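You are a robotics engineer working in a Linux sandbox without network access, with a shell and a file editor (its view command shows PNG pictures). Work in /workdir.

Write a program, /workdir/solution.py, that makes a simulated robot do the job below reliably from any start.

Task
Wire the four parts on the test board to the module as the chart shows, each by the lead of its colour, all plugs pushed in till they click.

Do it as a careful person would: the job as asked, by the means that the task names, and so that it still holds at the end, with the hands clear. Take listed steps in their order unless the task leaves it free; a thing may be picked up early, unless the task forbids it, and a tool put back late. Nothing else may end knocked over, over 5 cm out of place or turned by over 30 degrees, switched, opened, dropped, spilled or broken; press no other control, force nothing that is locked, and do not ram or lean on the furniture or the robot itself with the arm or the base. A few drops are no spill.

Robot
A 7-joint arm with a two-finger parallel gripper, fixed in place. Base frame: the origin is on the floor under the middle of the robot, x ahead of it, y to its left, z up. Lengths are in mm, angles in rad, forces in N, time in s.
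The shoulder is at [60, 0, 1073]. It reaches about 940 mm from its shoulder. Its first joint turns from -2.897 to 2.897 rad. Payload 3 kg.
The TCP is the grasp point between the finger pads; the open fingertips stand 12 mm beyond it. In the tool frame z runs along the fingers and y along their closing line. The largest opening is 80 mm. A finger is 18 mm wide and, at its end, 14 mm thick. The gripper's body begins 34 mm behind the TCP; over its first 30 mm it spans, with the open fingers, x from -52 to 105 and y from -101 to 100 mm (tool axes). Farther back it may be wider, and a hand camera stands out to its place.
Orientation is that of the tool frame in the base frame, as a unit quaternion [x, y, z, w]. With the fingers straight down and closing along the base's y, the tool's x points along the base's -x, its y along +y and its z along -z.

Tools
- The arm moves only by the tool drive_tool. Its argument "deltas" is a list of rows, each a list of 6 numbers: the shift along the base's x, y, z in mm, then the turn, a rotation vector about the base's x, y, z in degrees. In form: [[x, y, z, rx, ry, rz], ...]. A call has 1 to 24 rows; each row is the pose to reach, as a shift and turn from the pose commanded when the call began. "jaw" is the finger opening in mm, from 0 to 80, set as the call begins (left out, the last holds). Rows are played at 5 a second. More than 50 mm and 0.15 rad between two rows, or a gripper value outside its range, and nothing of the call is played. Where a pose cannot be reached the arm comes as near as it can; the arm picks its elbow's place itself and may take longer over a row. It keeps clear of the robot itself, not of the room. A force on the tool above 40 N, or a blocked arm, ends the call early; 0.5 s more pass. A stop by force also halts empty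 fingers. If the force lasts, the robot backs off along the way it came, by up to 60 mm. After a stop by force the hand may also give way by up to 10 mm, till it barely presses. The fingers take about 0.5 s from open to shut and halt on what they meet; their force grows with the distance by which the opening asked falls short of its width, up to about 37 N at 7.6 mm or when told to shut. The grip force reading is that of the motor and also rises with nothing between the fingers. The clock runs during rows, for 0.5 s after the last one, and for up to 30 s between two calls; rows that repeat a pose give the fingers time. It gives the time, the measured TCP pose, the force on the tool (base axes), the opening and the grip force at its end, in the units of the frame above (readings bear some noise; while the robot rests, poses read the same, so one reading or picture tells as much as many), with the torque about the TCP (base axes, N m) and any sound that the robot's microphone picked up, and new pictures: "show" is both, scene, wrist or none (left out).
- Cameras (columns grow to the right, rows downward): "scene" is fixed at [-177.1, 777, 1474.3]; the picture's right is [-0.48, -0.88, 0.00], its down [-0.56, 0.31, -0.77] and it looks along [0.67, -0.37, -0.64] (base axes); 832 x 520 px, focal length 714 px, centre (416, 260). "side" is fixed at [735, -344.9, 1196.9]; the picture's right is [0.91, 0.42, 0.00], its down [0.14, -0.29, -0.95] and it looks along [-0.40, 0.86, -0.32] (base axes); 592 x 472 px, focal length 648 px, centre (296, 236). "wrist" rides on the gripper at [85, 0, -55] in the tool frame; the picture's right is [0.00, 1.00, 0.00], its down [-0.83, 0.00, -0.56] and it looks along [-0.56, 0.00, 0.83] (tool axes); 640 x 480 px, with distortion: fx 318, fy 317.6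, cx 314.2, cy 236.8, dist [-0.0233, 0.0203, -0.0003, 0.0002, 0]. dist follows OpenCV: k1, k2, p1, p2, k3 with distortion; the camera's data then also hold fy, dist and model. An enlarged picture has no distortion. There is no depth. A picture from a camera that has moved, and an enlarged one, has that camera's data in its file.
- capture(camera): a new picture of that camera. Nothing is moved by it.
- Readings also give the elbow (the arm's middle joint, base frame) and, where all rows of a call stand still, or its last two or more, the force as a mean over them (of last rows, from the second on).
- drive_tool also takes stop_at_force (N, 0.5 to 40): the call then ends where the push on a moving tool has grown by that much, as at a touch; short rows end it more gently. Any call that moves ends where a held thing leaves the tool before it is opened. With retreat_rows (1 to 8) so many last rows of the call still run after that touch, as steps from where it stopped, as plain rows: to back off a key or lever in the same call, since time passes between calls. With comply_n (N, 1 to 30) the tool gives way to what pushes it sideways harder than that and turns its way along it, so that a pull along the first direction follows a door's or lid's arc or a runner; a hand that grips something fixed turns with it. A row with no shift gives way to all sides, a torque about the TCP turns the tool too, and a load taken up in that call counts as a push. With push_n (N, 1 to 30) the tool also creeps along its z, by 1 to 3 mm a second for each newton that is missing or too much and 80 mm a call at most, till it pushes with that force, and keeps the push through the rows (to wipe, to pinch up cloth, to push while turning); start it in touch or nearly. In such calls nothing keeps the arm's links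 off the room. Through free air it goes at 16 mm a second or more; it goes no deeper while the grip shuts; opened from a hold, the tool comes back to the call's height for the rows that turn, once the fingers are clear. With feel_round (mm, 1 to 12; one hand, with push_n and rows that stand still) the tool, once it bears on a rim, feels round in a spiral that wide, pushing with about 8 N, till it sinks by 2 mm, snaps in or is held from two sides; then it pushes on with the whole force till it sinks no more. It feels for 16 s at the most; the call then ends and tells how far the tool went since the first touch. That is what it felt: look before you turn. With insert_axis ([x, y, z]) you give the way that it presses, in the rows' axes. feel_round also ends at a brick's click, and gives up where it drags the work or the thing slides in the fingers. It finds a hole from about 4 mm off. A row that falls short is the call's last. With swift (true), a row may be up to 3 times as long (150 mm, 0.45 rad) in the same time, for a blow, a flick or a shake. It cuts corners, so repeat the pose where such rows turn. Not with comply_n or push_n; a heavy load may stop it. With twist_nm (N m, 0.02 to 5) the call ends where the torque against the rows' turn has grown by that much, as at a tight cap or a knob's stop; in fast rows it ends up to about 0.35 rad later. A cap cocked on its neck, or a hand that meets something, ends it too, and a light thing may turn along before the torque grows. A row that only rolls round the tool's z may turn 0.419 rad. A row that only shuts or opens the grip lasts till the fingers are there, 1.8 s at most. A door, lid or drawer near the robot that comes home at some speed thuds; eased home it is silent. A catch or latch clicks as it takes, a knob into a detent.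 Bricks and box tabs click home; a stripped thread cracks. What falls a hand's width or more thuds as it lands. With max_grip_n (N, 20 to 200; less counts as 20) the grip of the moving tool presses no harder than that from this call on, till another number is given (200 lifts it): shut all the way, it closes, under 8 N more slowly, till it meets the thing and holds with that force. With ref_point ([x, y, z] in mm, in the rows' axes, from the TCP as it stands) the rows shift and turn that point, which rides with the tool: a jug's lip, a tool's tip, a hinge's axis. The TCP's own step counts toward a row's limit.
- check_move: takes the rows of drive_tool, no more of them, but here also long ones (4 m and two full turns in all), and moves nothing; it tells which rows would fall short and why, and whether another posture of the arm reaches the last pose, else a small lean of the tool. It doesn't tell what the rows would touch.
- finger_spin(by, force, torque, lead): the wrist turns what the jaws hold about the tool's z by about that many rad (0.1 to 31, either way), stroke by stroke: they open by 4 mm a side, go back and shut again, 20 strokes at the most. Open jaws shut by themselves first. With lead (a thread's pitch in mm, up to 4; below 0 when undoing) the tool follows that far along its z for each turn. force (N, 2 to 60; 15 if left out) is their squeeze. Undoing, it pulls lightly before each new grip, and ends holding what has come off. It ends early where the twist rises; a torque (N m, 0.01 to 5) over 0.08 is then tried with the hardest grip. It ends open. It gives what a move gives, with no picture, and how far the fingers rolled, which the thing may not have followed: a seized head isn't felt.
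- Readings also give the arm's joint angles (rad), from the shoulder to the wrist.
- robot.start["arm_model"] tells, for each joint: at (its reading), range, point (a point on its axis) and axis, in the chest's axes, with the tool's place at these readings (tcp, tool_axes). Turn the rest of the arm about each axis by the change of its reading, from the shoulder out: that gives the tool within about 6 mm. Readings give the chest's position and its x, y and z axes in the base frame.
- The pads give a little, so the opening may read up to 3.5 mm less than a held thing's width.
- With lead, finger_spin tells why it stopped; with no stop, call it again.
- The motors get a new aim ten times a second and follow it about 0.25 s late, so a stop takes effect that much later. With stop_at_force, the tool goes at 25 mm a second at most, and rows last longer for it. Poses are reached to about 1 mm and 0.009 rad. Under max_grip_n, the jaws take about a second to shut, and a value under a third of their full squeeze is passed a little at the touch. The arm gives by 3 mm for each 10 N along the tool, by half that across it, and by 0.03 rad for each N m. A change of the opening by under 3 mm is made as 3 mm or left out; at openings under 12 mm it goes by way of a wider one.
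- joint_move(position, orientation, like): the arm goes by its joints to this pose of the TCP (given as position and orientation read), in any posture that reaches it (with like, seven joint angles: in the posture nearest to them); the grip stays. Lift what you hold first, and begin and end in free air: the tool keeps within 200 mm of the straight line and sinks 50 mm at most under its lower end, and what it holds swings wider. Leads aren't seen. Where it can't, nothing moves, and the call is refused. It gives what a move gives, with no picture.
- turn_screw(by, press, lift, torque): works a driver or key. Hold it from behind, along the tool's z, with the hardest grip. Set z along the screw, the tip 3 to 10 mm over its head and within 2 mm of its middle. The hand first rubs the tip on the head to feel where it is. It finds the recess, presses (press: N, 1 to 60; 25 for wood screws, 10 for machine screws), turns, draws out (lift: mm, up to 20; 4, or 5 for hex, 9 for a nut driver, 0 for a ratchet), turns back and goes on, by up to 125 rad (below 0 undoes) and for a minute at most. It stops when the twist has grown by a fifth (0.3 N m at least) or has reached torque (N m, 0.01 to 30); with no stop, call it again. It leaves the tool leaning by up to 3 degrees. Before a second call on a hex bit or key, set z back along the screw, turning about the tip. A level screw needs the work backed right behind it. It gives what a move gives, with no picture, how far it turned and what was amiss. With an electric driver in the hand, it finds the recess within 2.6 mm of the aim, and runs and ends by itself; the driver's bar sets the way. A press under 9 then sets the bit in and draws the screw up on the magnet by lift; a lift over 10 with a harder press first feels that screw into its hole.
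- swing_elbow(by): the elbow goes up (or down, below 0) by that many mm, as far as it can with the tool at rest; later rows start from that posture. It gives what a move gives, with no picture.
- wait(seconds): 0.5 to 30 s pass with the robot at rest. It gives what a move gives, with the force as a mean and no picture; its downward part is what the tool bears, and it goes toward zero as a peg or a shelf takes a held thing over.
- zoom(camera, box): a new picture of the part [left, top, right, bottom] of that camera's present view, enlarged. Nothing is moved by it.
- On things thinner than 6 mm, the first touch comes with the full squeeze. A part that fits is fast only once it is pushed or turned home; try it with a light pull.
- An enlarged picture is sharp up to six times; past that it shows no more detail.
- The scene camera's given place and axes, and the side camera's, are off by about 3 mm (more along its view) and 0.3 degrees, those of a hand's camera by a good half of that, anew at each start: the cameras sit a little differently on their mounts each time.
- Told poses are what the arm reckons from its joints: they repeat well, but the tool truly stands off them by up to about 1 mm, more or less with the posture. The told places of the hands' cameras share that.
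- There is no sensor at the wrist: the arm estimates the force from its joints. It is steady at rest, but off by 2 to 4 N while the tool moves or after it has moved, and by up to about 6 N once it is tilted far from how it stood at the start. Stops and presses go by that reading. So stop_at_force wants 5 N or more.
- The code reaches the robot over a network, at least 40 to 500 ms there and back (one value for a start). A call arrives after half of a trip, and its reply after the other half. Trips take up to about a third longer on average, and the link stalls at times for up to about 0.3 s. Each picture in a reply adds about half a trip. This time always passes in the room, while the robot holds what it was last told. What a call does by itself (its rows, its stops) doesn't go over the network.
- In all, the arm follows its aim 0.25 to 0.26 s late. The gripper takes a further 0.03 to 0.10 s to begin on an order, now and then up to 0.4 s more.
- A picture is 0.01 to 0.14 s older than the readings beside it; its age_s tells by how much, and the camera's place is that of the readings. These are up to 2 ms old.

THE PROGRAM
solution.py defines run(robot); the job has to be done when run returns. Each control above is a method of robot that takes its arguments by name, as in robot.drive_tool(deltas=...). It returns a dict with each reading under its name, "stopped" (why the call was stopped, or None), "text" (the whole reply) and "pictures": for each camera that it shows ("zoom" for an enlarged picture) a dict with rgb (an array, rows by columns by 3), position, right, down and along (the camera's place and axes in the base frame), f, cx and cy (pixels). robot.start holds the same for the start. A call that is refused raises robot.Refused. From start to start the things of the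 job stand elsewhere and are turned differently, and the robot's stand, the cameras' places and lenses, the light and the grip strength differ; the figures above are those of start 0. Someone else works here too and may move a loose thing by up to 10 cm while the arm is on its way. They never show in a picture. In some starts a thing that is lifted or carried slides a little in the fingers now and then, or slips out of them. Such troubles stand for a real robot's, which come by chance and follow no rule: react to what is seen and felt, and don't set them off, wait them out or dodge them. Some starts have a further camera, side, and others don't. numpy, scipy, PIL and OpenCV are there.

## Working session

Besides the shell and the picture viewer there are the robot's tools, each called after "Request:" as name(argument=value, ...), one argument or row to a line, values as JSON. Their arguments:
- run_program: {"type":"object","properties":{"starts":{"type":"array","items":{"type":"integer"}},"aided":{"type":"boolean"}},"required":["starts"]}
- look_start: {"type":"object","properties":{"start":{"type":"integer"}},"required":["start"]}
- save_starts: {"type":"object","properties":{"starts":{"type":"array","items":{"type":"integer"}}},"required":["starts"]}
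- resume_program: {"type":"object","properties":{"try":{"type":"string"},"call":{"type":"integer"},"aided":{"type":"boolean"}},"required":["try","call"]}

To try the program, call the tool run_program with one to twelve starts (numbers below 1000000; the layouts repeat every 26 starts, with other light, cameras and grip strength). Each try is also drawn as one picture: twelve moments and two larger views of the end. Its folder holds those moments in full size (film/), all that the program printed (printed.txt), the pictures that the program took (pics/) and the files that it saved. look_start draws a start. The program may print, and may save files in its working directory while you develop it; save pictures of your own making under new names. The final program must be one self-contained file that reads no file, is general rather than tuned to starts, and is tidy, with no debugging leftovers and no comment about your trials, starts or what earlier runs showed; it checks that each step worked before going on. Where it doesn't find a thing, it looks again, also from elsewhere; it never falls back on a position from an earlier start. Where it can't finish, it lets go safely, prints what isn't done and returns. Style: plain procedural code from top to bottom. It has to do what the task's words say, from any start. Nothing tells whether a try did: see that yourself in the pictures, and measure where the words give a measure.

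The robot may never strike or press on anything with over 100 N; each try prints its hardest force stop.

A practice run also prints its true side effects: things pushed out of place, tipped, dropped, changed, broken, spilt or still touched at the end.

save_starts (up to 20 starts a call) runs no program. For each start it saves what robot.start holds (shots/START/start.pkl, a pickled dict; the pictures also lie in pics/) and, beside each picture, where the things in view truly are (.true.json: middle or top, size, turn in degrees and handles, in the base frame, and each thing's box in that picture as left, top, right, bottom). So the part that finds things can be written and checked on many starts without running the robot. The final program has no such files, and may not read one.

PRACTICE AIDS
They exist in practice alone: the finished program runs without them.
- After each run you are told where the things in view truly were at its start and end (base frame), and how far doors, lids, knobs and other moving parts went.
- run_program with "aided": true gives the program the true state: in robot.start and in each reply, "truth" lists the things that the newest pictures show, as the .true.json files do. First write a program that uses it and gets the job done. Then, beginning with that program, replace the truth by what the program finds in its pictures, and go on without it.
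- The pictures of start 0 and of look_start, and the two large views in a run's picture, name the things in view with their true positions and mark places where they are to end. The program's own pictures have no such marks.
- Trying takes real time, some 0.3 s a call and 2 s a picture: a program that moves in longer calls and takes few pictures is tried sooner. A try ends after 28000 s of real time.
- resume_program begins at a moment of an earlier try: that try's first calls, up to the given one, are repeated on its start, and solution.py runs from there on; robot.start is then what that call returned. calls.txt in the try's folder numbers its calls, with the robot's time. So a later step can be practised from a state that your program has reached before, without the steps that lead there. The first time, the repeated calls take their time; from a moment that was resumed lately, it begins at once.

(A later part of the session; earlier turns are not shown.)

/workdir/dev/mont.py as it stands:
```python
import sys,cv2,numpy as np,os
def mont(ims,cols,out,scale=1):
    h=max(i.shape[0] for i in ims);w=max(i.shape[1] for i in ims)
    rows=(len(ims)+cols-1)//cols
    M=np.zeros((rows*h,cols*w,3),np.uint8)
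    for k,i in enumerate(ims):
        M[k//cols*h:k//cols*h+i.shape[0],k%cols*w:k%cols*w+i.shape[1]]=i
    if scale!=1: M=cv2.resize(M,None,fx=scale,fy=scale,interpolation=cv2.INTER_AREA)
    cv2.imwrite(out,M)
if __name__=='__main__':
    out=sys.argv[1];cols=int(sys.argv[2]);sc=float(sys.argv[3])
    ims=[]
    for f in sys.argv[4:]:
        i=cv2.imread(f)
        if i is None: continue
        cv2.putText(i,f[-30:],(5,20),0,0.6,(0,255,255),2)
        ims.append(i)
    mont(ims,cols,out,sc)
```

View /workdir/view/a.png

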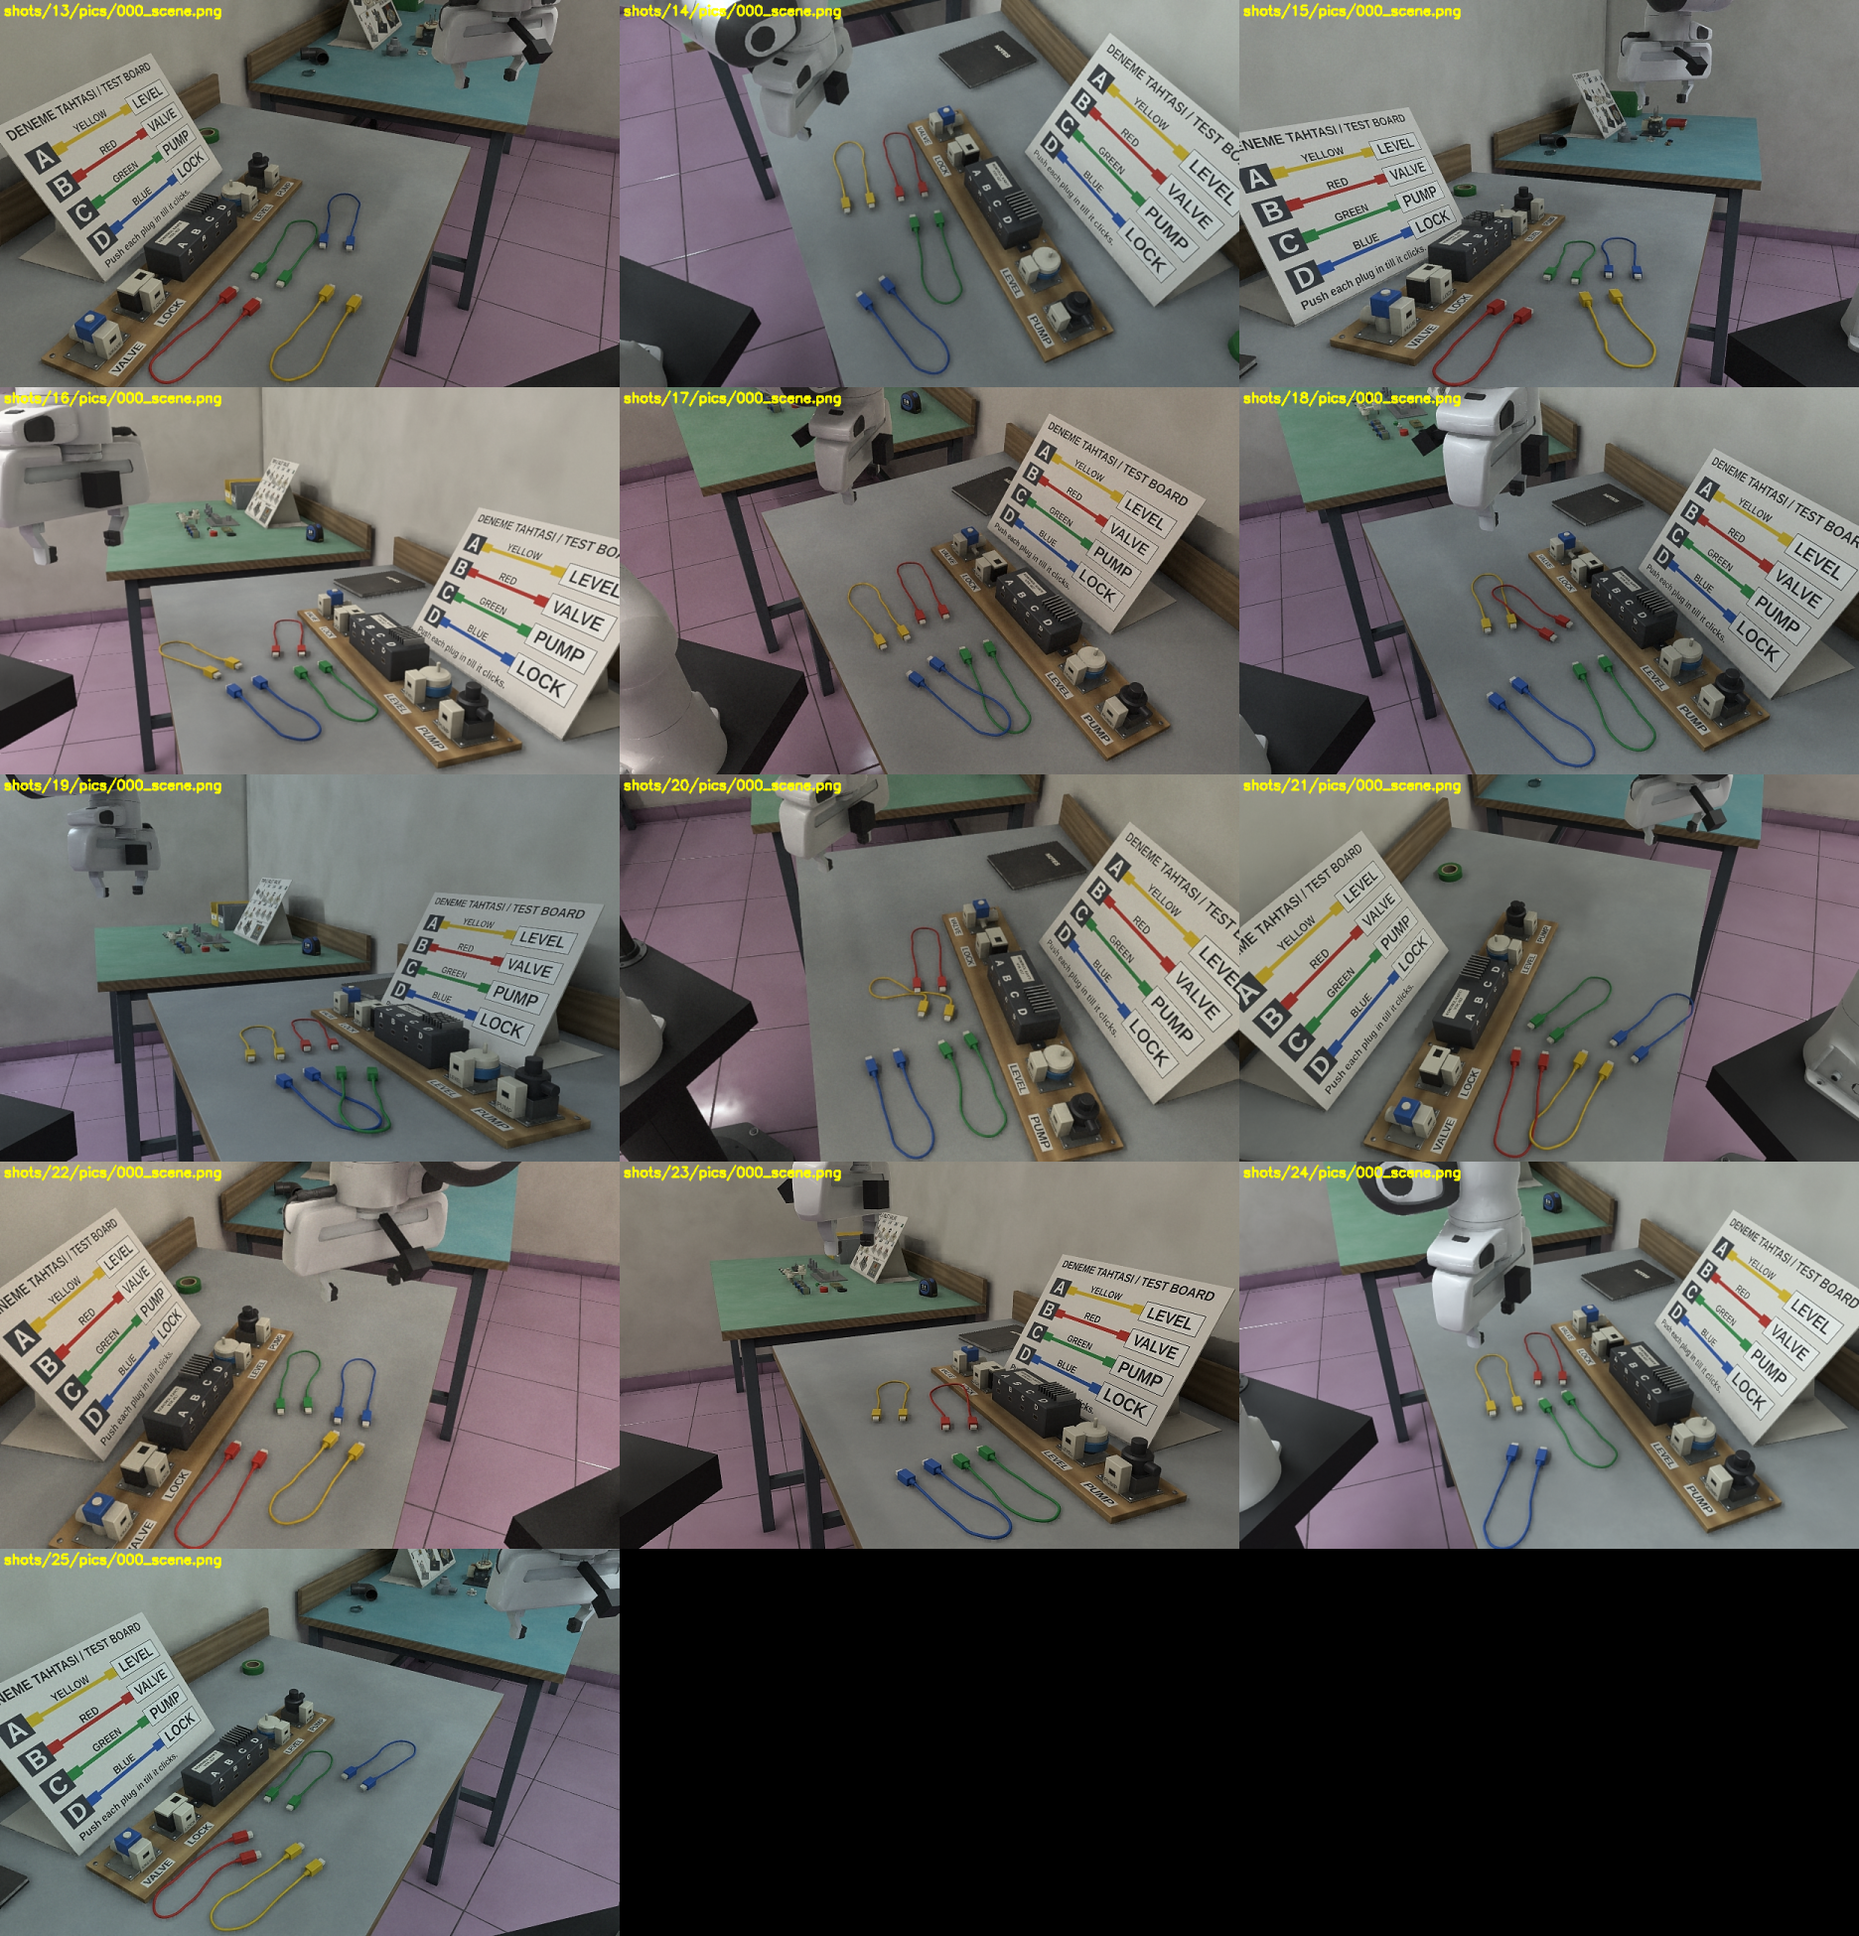

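```bash
cd /workdir; cat > dev/geo.py <<'E'
import numpy as np,cv2,json,pickle
def load(p):
    c=json.load(open(p[:-4]+'.json')); c['rgb']=cv2.imread(p)[:,:,::-1].copy(); return c
def camR(c):
    R=np.array([c['right'],c['down'],c['along']],float)
    u,_,v=np.linalg.svd(R); return u@v
def K(c): return np.array([[c['f'],0,c['cx']],[0,c.get('fy',c['f']),c['cy']],[0,0,1.]])
def rays(c,uv):
    uv=np.asarray(uv,float).reshape(-1,1,2)
    n=cv2.undistortPoints(uv,K(c),np.array(c.get('dist',[0]*5),float)).reshape(-1,2)
    d=np.c_[n,np.ones(len(n))]@camR(c)
    return d/np.linalg.norm(d,axis=1,keepdims=True)
def onz(c,uv,z):
    d=rays(c,uv);p=np.array(c['position'])
    return p+d*((z-p[2])/d[:,2])[:,None]
def proj(c,P):
    P=np.asarray(P,float).reshape(-1,3)
    q=(P-np.array(c['position']))@camR(c).T
    return cv2.projectPoints(q,np.zeros(3),np.zeros(3),K(c),np.array(c.get('dist',[0]*5),float))[0].reshape(-1,2)
def tri(cs,uvs):
    A=np.zeros((3,3));b=np.zeros(3)
    for c,uv in zip(cs,uvs):
        d=rays(c,uv)[0];M=np.eye(3)-np.outer(d,d);A+=M;b+=M@np.array(c['position'])
    return np.linalg.solve(A,b)
E
python3 - <<'E'
import sys;sys.path.insert(0,'dev')
from geo import *
c=load('shots/0/pics/000_scene.png')
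print(onz(c,[(416,216),(343,205),(147,515),(277,520)],755))
c=load('shots/0/pics/000_side.png')
print(onz(c,[(488,432),(583,420),(301,252)],755))
E
```

```text
[[675.83818188 310.59422382 755.        ]
 [764.13032306 405.74574261 755.        ]
 [333.93268433 834.41589551 755.        ]
 [259.75073116 711.169075   755.        ]]
[[668.67581027 302.20710219 755.        ]
 [763.74684303 371.71288155 755.        ]
 [237.95482134 739.25476269 755.        ]]
```

```bash
cd /workdir; cat > solution.py <<'E'
import numpy as np, pickle
from scipy.spatial.transform import Rotation as Rot
def toolR(yaw,tilt=0):
    return Rot.from_euler('z',yaw,degrees=True)*Rot.from_euler('y',-tilt,degrees=True)*Rot.from_quat([0,1,0,0])
def run(robot):
    st={'p':np.array(robot.start['position']),'R':Rot.from_quat(robot.start['orientation'])}
    def go(p,R,**k):
        p=np.array(p,float);d=p-st['p'];rv=(R*st['R'].inv()).as_rotvec()
        n=int(max(1,np.ceil(np.linalg.norm(d)/40),np.ceil(np.linalg.norm(rv)/0.13)))
        rows=[list(d*i/n)+list(np.degrees(rv)*i/n) for i in range(1,n+1)]
        r=robot.drive_tool(deltas=rows+[rows[-1]],**k)
        st['p']=p;st['R']=R
        print(p,r['text'])
        return r
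    O=np.array([455,522,0.]);a=np.radians(45)
    n=np.array([np.cos(a),np.sin(a),0]);l=np.array([-n[1],n[0],0]);Z=np.array([0,0,1.])
    go(O-n*130+Z*1050,toolR(45),show='wrist')
    go(O-n*60+Z*900,toolR(45),show='wrist')
    for s in (240,150,0,-150,-240):
        go(O-n*40+l*s+Z*830,toolR(45),show='wrist')
        robot.zoom(camera='wrist',box=[160,100,480,340])
        go(O-n*30+l*s+Z*830,toolR(45,15),show='wrist',jaw=16)
        go(O-n*40+l*s+Z*830,toolR(45),jaw=80)
    go(O-n*40+Z*830,toolR(45),show='both',jaw=16)
    robot.capture(camera='side')
    go([411,511,800],toolR(-122+0),show='both',jaw=40) if False else None
    go([490,402,800],toolR(35),show='wrist',jaw=40)
    robot.zoom(camera='wrist',box=[200,150,440,330])
    go([490,402,765],toolR(35),show='wrist',jaw=40)
    robot.zoom(camera='wrist',box=[200,150,440,330])
E
```

```text
(no output)
```

Request:
run_program(
  starts=[0],
)

```text
start 0: the program ran to its end; ended at 37 s after 28 calls; force stops 0; side effects: none; picture: runs/003_start0/film.png
truly, at the start (base frame, mm): red lead middle [307.0, 546.0, 744.0]; red plug middle [411.0, 511.0, 747.0], turned -122.0 degrees; red plug middle [384.0, 469.0, 747.0], turned -122.0 degrees; blue lead middle [472.0, 282.0, 744.0]; blue plug middle [377.0, 335.0, 747.0], turned 71.0 degrees; blue plug middle [364.0, 288.0, 747.0], turned 74.0 degrees; yellow lead middle [243.0, 509.0, 744.0]; yellow plug middle [317.0, 429.0, 747.0], turned -152.0 degrees; yellow plug middle [274.0, 404.0, 747.0], turned -150.0 degrees; green lead middle [532.0, 302.0, 743.0]; green plug middle [490.0, 402.0, 747.0], turned 35.0 degrees; green plug middle [449.0, 372.0, 747.0], turned 38.0 degrees
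truly, at the end (base frame, mm): red lead middle [307.0, 546.0, 744.0]; red plug middle [411.0, 511.0, 747.0], turned -122.0 degrees; red plug middle [384.0, 469.0, 747.0], turned -122.0 degrees; blue lead middle [472.0, 282.0, 744.0]; blue plug middle [377.0, 335.0, 747.0], turned 71.0 degrees; blue plug middle [364.0, 288.0, 747.0], turned 74.0 degrees; yellow lead middle [243.0, 509.0, 744.0]; yellow plug middle [317.0, 429.0, 747.0], turned -152.0 degrees; yellow plug middle [274.0, 404.0, 747.0], turned -150.0 degrees; green lead middle [532.0, 302.0, 743.0]; green plug middle [490.0, 402.0, 747.0], turned 35.0 degrees; green plug middle [449.0, 372.0, 747.0], turned 38.0 degrees; wiring chart middle [593.0, 806.0, 873.0], turned -37.0 degrees
3, -4.014]
chest position: [-0.1, 0.0, 1073.0]
chest axes: [[1.0, -0.0001, 0.0], [0.0001, 1.0, 0.0], [0.0, 0.0, 1.0]]
[603.49242405 331.08116908 830.        ] time_s: 29.4
position: [603.1, 331.3, 829.7]
orientation: [-0.38, 0.916, 0.051, 0.121]
wrist_force: [-0.8, -0.7, -0.2]
wrist_torque: [0.01, -0.05, -0.18]
finger_gap: 15.8
grasp_force: 0.0
joint angles: [0.227, 0.578, 0.293, 2.059, -0.262, 0.283, -0.089]
elbow: [287.0, 77.1, 1295.1]
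joints allow a turn about the tool's z of: [2.967, -4.189]
chest position: [-0.1, 0.0, 1073.0]
chest axes: [[1.0, 0.0, 0.0], [0.0, 1.0, -0.0001], [0.0, 0.0001, 1.0]]
[596.42135624 324.01010127 830.        ] time_s: 31.0
position: [596.2, 324.0, 829.7]
orientation: [-0.383, 0.924, 0.002, -0.001]
wrist_force: [-1.8, -0.4, 0.8]
wrist_torque: [0.12, 0.01, -0.17]
finger_gap: 79.9
grasp_force: 0.0
joint angles: [0.271, 0.599, 0.283, 1.913, -0.25, 0.665, -0.086]
elbow: [288.0, 87.1, 1289.9]
joints allow a turn about the tool's z of: [2.793, -4.014]
chest position: [-0.1, 0.0, 1073.0]
chest axes: [[1.0, 0.0, 0.0], [0.0, 1.0, 0.0], [0.0, 0.0, 1.0]]
[426.71572875 493.71572875 830.        ] time_s: 33.3
position: [426.6, 494.3, 830.2]
orientation: [-0.383, 0.924, 0.001, 0.0]
wrist_force: [-0.8, -1.1, 1.0]
wrist_torque: [0.14, -0.11, -0.09]
finger_gap: 15.8
grasp_force: 0.1
joint angles: [0.614, 0.578, 0.325, 1.96, -0.29, 0.646, 0.337]
elbow: [238.9, 159.2, 1295.2]
joints allow a turn about the tool's z of: [2.443, -4.363]
chest position: [-0.1, 0.0, 1073.0]
chest axes: [[1.0, 0.0001, 0.0], [-0.0001, 1.0, 0.0], [0.0, 0.0, 1.0]]
[490. 402. 800.] time_s: 35.3
position: [490.3, 401.8, 799.9]
orientation: [-0.302, 0.953, 0.002, -0.001]
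wrist_force: [-1.7, -1.2, -1.0]
wrist_torque: [0.01, -0.13, -0.12]
finger_gap: 39.8
grasp_force: 0.1
joint angles: [0.487, 0.574, 0.255, 2.054, -0.264, 0.541, 0.314]
elbow: [261.1, 130.1, 1294.9]
joints allow a turn about the tool's z of: [2.618, -4.363]
chest position: [-0.1, 0.0, 1073.0]
chest axes: [[1.0, -0.0001, 0.0], [0.0001, 1.0, 0.0], [0.0, 0.0, 1.0]]
[490. 402. 765.] time_s: 36.7
position: [489.9, 401.6, 764.7]
orientation: [-0.303, 0.953, 0.002, -0.001]
wrist_force: [-0.6, 0.6, 0.1]
wrist_torque: [-0.21, 0.01, 0.06]
finger_gap: 39.8
grasp_force: 0.1
joint angles: [0.51, 0.656, 0.225, 2.032, -0.29, 0.483, 0.332]
elbow: [274.9, 141.1, 1274.9]
joints allow a turn about the tool's z of: [2.618, -4.538]
chest position: [-0.1, 0.0, 1073.0]
chest axes: [[1.0, 0.0, 0.0], [0.0, 1.0, 0.0], [0.0, 0.0, 1.0]]
```

```bash
cd /workdir; ls runs/003_start0 runs/003_start0/pics; cat runs/003_start0/calls.txt | cut -c1-150 | head -30; python3 dev/mont.py view/a.png 3 1 $(ls runs/003_start0/pics/*wrist.png | sed -n 2,13p)
```

```text
runs/003_start0:
calls.txt
film
film.png
pics
printed.txt
solution.py

runs/003_start0/pics:
000_scene.json
000_scene.png
000_side.json
000_side.png
000_wrist.json
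000_wrist.png
001_wrist.json
001_wrist.png
002_wrist.json
002_wrist.png
003_wrist.json
003_wrist.png
005_zoom.json
005_zoom.png
006_wrist.json
006_wrist.png
008_wrist.json
008_wrist.png
009_zoom.json
009_zoom.png
011_wrist.json
011_wrist.png
013_wrist.json
013_wrist.png
014_zoom.json
014_zoom.png
016_wrist.json
016_wrist.png
018_wrist.json
018_wrist.png
019_zoom.json
019_zoom.png
021_wrist.json
021_wrist.png
023_wrist.json
023_wrist.png
024_zoom.json
024_zoom.png
025_wrist.json
025_wrist.png
028_scene.json
028_scene.png
028_wrist.json
028_wrist.png
029_side.json
029_side.png
030_wrist.json
030_wrist.png
031_zoom.json
031_zoom.png
032_wrist.json
032_wrist.png
033_zoom.json
033_zoom.png
1 3.0 s drive_tool
2 4.9 s drive_tool
3 7.4 s drive_tool
4 7.7 s zoom
5 9.2 s drive_tool
6 10.8 s drive_tool
7 12.4 s drive_tool
8 12.6 s zoom
9 14.2 s drive_tool
10 15.7 s drive_tool
11 17.6 s drive_tool
12 17.9 s zoom
13 19.5 s drive_tool
14 21.0 s drive_tool
15 22.8 s drive_tool
16 23.1 s zoom
17 24.6 s drive_tool
18 26.2 s drive_tool
19 27.7 s drive_tool
20 27.9 s zoom
21 29.4 s drive_tool
22 31.0 s drive_tool
23 33.3 s drive_tool
24 33.6 s capture
25 35.3 s drive_tool
26 35.6 s zoom
27 36.7 s drive_tool
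28 37.0 s zoom
```

View /workdir/view/a.png

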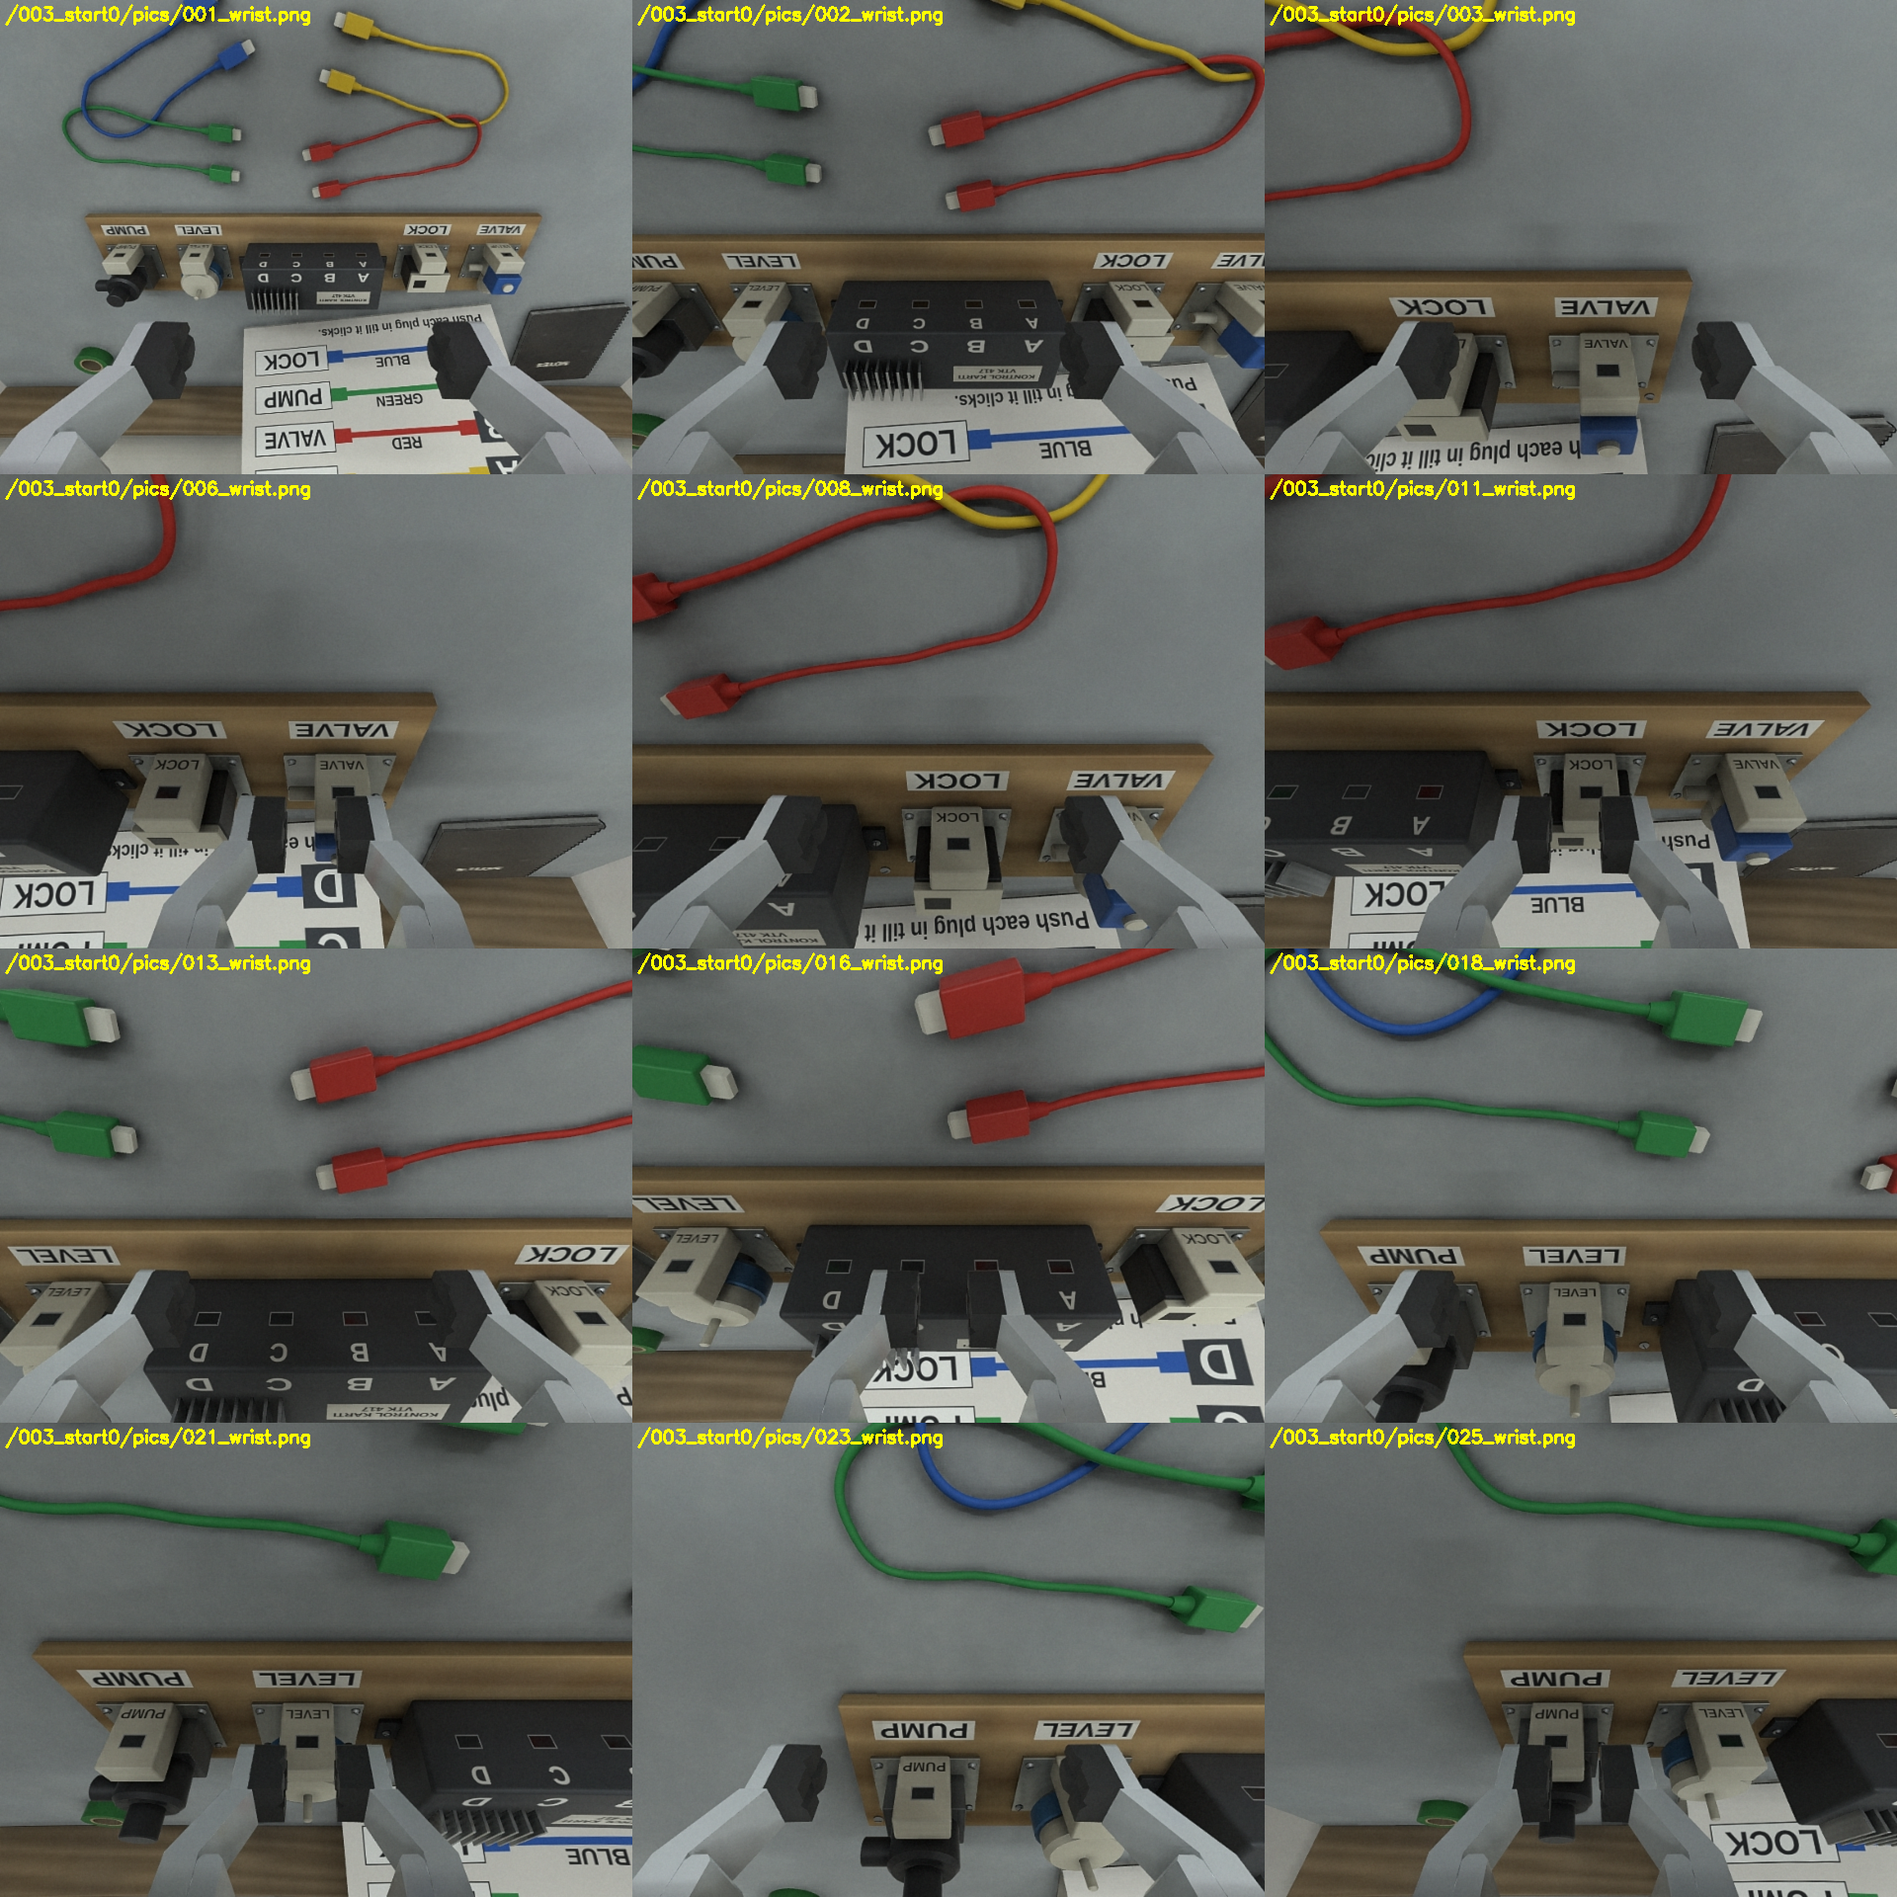

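```bash
cd /workdir; P=runs/003_start0/pics; cat $P/014_zoom.json; python3 -c "
import cv2;print(cv2.imread('$P/014_zoom.png').shape)"; python3 dev/mont.py view/a.png 2 0.8 $P/014_zoom.png $P/019_zoom.png $P/031_zoom.png $P/032_wrist.png $P/028_scene.png $P/029_side.png
```

```text
{"position": [366.8, 433.2, 884.3], "right": [-0.7066, 0.7076, 0.0013], "down": [0.5838, 0.582, 0.566], "along": [0.3998, 0.4006, -0.8244], "f": 631.2, "cx": 308.5, "cy": 273.4, "age_s": 0.107}(480, 640, 3)
```

View /workdir/view/a.png

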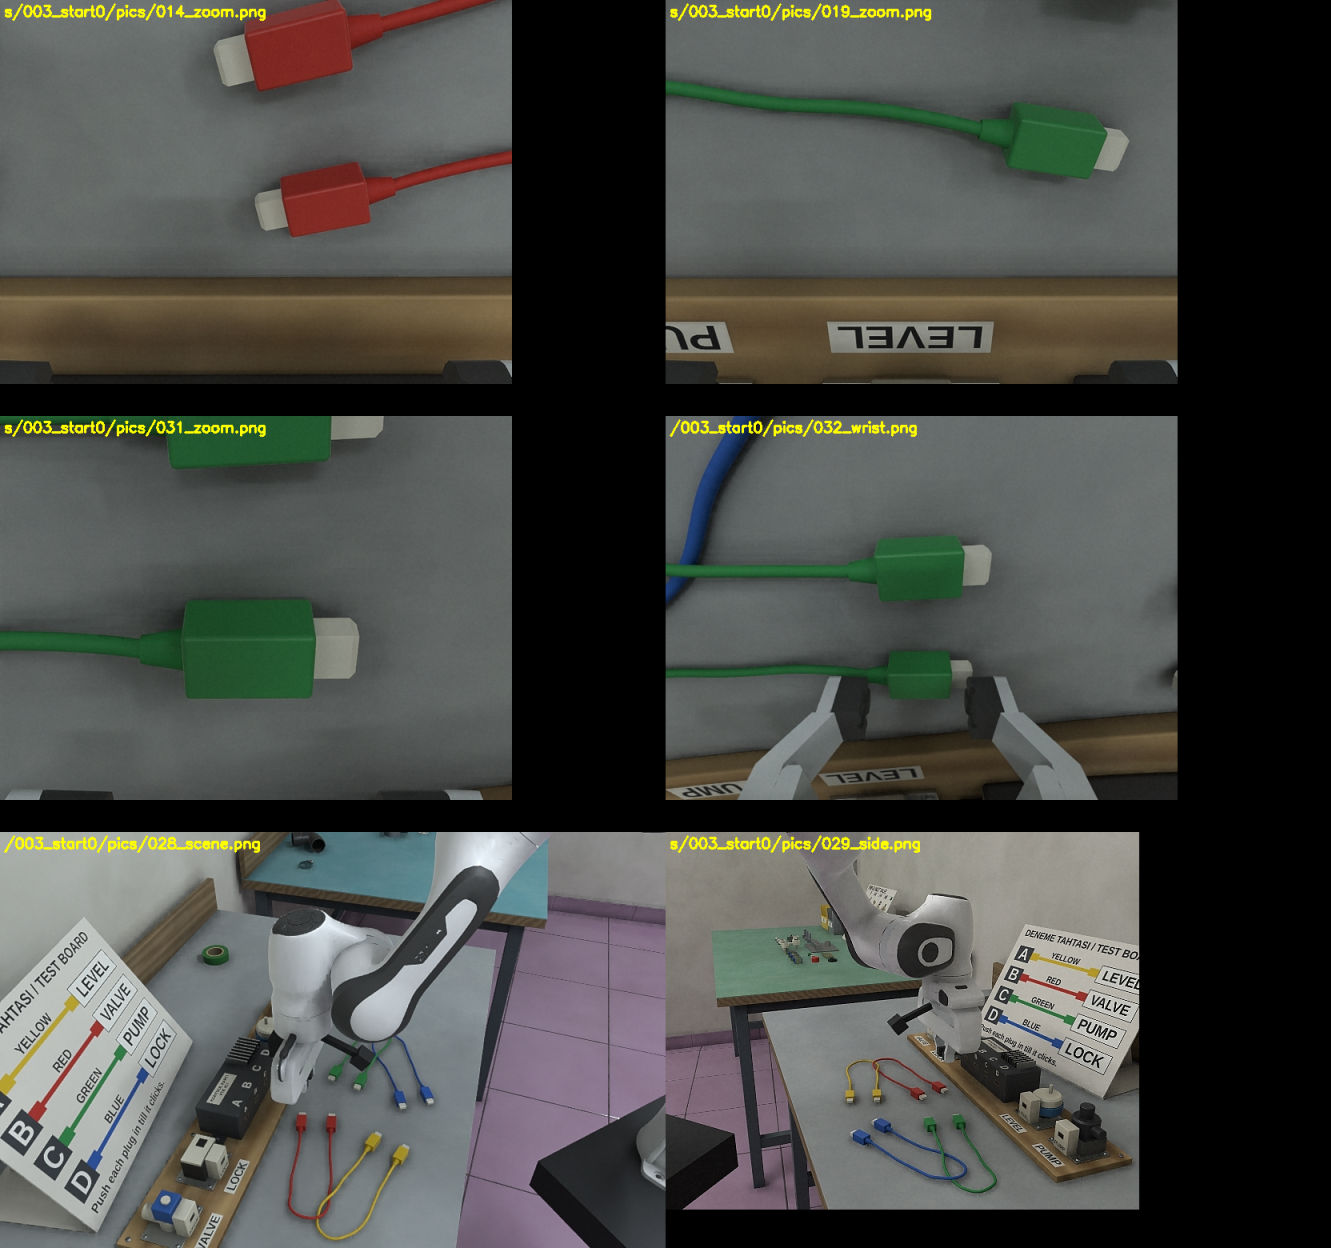

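```bash
cd /workdir; python3 - <<'E'
import sys;sys.path.insert(0,'dev')
from geo import *
P='runs/003_start0/pics/'
c={k:load(P+f'{k:03d}_wrist.png') for k in (1,2,3,6,8,11,13,16,18,21,23,25)}
def T(*a): 
    p=tri([c[k] for k,_ in a],[u for _,u in a]); 
    print(p.round(1),[ (proj(c[k],p)[0]-u).round(1).tolist() for k,u in a]); return p
S={}
S['VALVE']=T((1,(512,258)),(3,(347,375)),(11,(508,322)),(6,(347,323)))
S['LOCK']=T((1,(437,258)),(6,(170,322)),(8,(330,374)),(11,(330,322)),(13,(598,375)),(16,(596,322)))
S['A']=T((1,(365,258)),(2,(398,307)),(11,(167,322)),(16,(433,322)))
S['B']=T((2,(345,307)),(11,(93,322)),(13,(359,375)),(16,(358,322)))
S['C']=T((2,(291,307)),(13,(285,375)),(16,(283,322)),(21,(623,322)))
S['D']=T((2,(237,307)),(13,(210,375)),(16,(208,322)),(18,(553,375)),(21,(475,322)))
S['LEVEL']=T((13,(47,375)),(16,(48,322)),(18,(314,375)),(23,(475,375)),(25,(472,322)))
S['PUMP']=T((1,(117,258)),(21,(134,322)),(23,(294,375)),(25,(294,322)))
E
cat > solution.py <<'E'
import numpy as np, pickle
from scipy.spatial.transform import Rotation as Rot
def toolR(yaw,tilt=0):
    return Rot.from_euler('z',yaw,degrees=True)*Rot.from_euler('y',-tilt,degrees=True)*Rot.from_quat([0,1,0,0])
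def run(robot):
    st={'p':np.array(robot.start['position']),'R':Rot.from_quat(robot.start['orientation'])}
    def go(p,R,**k):
        p=np.array(p,float);d=p-st['p'];rv=(R*st['R'].inv()).as_rotvec()
        n=int(max(1,np.ceil(np.linalg.norm(d)/40),np.ceil(np.linalg.norm(rv)/0.13)))
        rows=[list(d*i/n)+list(np.degrees(rv)*i/n) for i in range(1,n+1)]
        r=robot.drive_tool(deltas=rows+[rows[-1]],**k)
        st['p']=p;st['R']=R
        print(p.round(1),r['position'],r['stopped'])
        return r
    def pj(c,P):
        q=np.array([c['right'],c['down'],c['along']])@(P-np.array(c['position']))
        return np.array([c['cx']+c['f']*q[0]/q[2],c['cy']+c['f']*q[1]/q[2]])
    O=np.array([455,522,0.]);a=np.radians(45)
    n=np.array([np.cos(a),np.sin(a),0]);l=np.array([-n[1],n[0],0]);Z=np.array([0,0,1.])
    go(O-n*60+Z*900,toolR(45))
    for s in (238,155,20,-20,-150,-240):
        for dn,z,t in ((-10,810,0),(-10,800,25)):
            r=go(O+n*dn+l*s+Z*z,toolR(45,t),show='wrist')
            u=pj(r['pictures']['wrist'],O+n*25+l*s+Z*780)
            robot.zoom(camera='wrist',box=[int(v) for v in (u[0]-80,u[1]-60,u[0]+80,u[1]+60)])
    go([490,402,800],toolR(125),jaw=40)
    r=go([490,402,765],toolR(125),show='wrist',jaw=40)
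    robot.zoom(camera='wrist',box=[240,280,400,400])
    go([490,402,800],toolR(125),jaw=40)
    go([490,402,800],toolR(35),jaw=40)
    go([490,402,800],toolR(-55),jaw=40)
    r=go([480,416,785],toolR(-55,15),show='wrist',jaw=40)
    u=pj(r['pictures']['wrist'],np.array([482,413,747]))
    robot.zoom(camera='wrist',box=[int(v) for v in (u[0]-60,u[1]-45,u[0]+60,u[1]+45)])
E
```

```text
[300.8 732.6 781.3] [[0.6, -0.0], [0.0, 0.4], [-1.2, -0.4], [-0.1, -0.3]]
[371.  662.2 781.3] [[-0.5, 0.1], [0.4, 0.1], [-0.2, 0.9], [0.3, 0.0], [-1.0, -0.9], [1.9, 0.0]]
[436.4 596.8 780.9] [[0.1, -0.1], [1.1, 1.4], [-0.9, -1.1], [-0.8, -0.8]]
[465.6 567.1 781.3] [[0.8, 1.6], [-1.0, -0.9], [-0.5, -1.0], [0.2, -0.4]]
[470.6 517.9 800.2] [[2.8, -9.7], [-0.0, -2.0], [0.3, 7.5], [-6.5, 8.5]]
[505.2 497.1 794.7] [[2.2, -5.4], [-3.2, -0.9], [-3.5, 5.0], [-39.5, -0.4], [37.8, 5.9]]
[588.9 443.3 781.8] [[-0.1, 0.1], [-0.6, -0.6], [1.1, 0.8], [-2.2, -0.3], [1.4, 0.2]]
[658.9 370.5 783.1] [[2.4, -0.6], [-4.0, 0.9], [-0.3, 0.4], [-0.9, 1.3]]
```

```bash
cd /workdir; sed -i 's/O=np.array(\[455,522,0.\])/O=np.array([480,552,0.])/; s/for s in (238,155,20,-20,-150,-240)/for s in (255,155,21,-63,-155,-255)/; s/((-10,810,0),(-10,800,25))/((-35,810,0),(-35,805,25))/; s/O+n\*25+l\*s+Z\*780/O+l*s+Z*781/; s/go(O-n\*60+Z\*900/go(O-n*90+Z*900/' solution.py
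```

```text
(no output)
```

Request:
run_program(
  starts=[0],
)

```text
start 0: the program ran to its end; ended at 43 s after 33 calls; force stops 0; side effects: none; picture: runs/004_start0/film.png
truly, at the start (base frame, mm): red lead middle [307.0, 546.0, 744.0]; red plug middle [411.0, 511.0, 747.0], turned -122.0 degrees; red plug middle [384.0, 469.0, 747.0], turned -122.0 degrees; blue lead middle [472.0, 282.0, 744.0]; blue plug middle [377.0, 335.0, 747.0], turned 71.0 degrees; blue plug middle [364.0, 288.0, 747.0], turned 74.0 degrees; yellow lead middle [243.0, 509.0, 744.0]; yellow plug middle [317.0, 429.0, 747.0], turned -152.0 degrees; yellow plug middle [274.0, 404.0, 747.0], turned -150.0 degrees; green lead middle [532.0, 302.0, 743.0]; green plug middle [490.0, 402.0, 747.0], turned 35.0 degrees; green plug middle [449.0, 372.0, 747.0], turned 38.0 degrees
truly, at the end (base frame, mm): red lead middle [307.0, 546.0, 744.0]; red plug middle [411.0, 511.0, 747.0], turned -122.0 degrees; red plug middle [384.0, 469.0, 747.0], turned -122.0 degrees; blue lead middle [472.0, 282.0, 744.0]; blue plug middle [377.0, 335.0, 747.0], turned 71.0 degrees; blue plug middle [364.0, 288.0, 747.0], turned 74.0 degrees; yellow lead middle [243.0, 509.0, 744.0]; yellow plug middle [317.0, 429.0, 747.0], turned -152.0 degrees; yellow plug middle [274.0, 404.0, 747.0], turned -150.0 degrees; green lead middle [532.0, 302.0, 743.0]; green plug middle [490.0, 402.0, 747.0], turned 35.0 degrees; green plug middle [449.0, 372.0, 747.0], turned 38.0 degrees; wiring chart middle [593.0, 806.0, 873.0], turned -37.0 degrees
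[416.4 488.4 900. ] [416.7, 489.2, 899.1] None
[274.9 707.6 810. ] [274.8, 707.4, 809.8] None
[274.9 707.6 805. ] [274.9, 707.4, 805.0] None
[345.6 636.9 810. ] [345.5, 636.9, 809.8] None
[345.6 636.9 805. ] [346.0, 637.1, 804.5] None
[440.4 542.1 810. ] [440.4, 542.4, 810.1] None
[440.4 542.1 805. ] [440.6, 541.9, 804.6] None
[499.8 482.7 810. ] [500.3, 482.5, 809.8] None
[499.8 482.7 805. ] [499.9, 482.9, 804.8] None
[564.9 417.6 810. ] [565.1, 418.4, 810.2] None
[564.9 417.6 805. ] [564.8, 417.6, 805.0] None
[635.6 346.9 810. ] [635.3, 346.7, 809.9] None
[635.6 346.9 805. ] [635.9, 347.4, 805.0] None
[490. 402. 800.] [489.6, 402.2, 799.6] None
[490. 402. 765.] [490.1, 402.4, 765.0] None
[490. 402. 800.] [490.4, 401.8, 799.5] None
[490. 402. 800.] [490.6, 402.3, 799.7] None
[490. 402. 800.] [490.4, 401.9, 799.9] None
[480. 416. 785.] [481.1, 416.1, 785.1] None
```

```bash
cd /workdir; P=runs/004_start0/pics; ls $P/*zoom.png | tr '\n' ' '; Z=($(ls $P/*zoom.png)); python3 dev/mont.py view/a.png 3 0.8 ${Z[1]} ${Z[4]} ${Z[5]} ${Z[8]} ${Z[12]} ${Z[13]}
```

```text
runs/004_start0/pics/004_zoom.png runs/004_start0/pics/006_zoom.png runs/004_start0/pics/008_zoom.png runs/004_start0/pics/011_zoom.png runs/004_start0/pics/013_zoom.png runs/004_start0/pics/015_zoom.png runs/004_start0/pics/018_zoom.png runs/004_start0/pics/020_zoom.png runs/004_start0/pics/022_zoom.png runs/004_start0/pics/025_zoom.png runs/004_start0/pics/027_zoom.png runs/004_start0/pics/029_zoom.png runs/004_start0/pics/033_zoom.png runs/004_start0/pics/039_zoom.png 
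```

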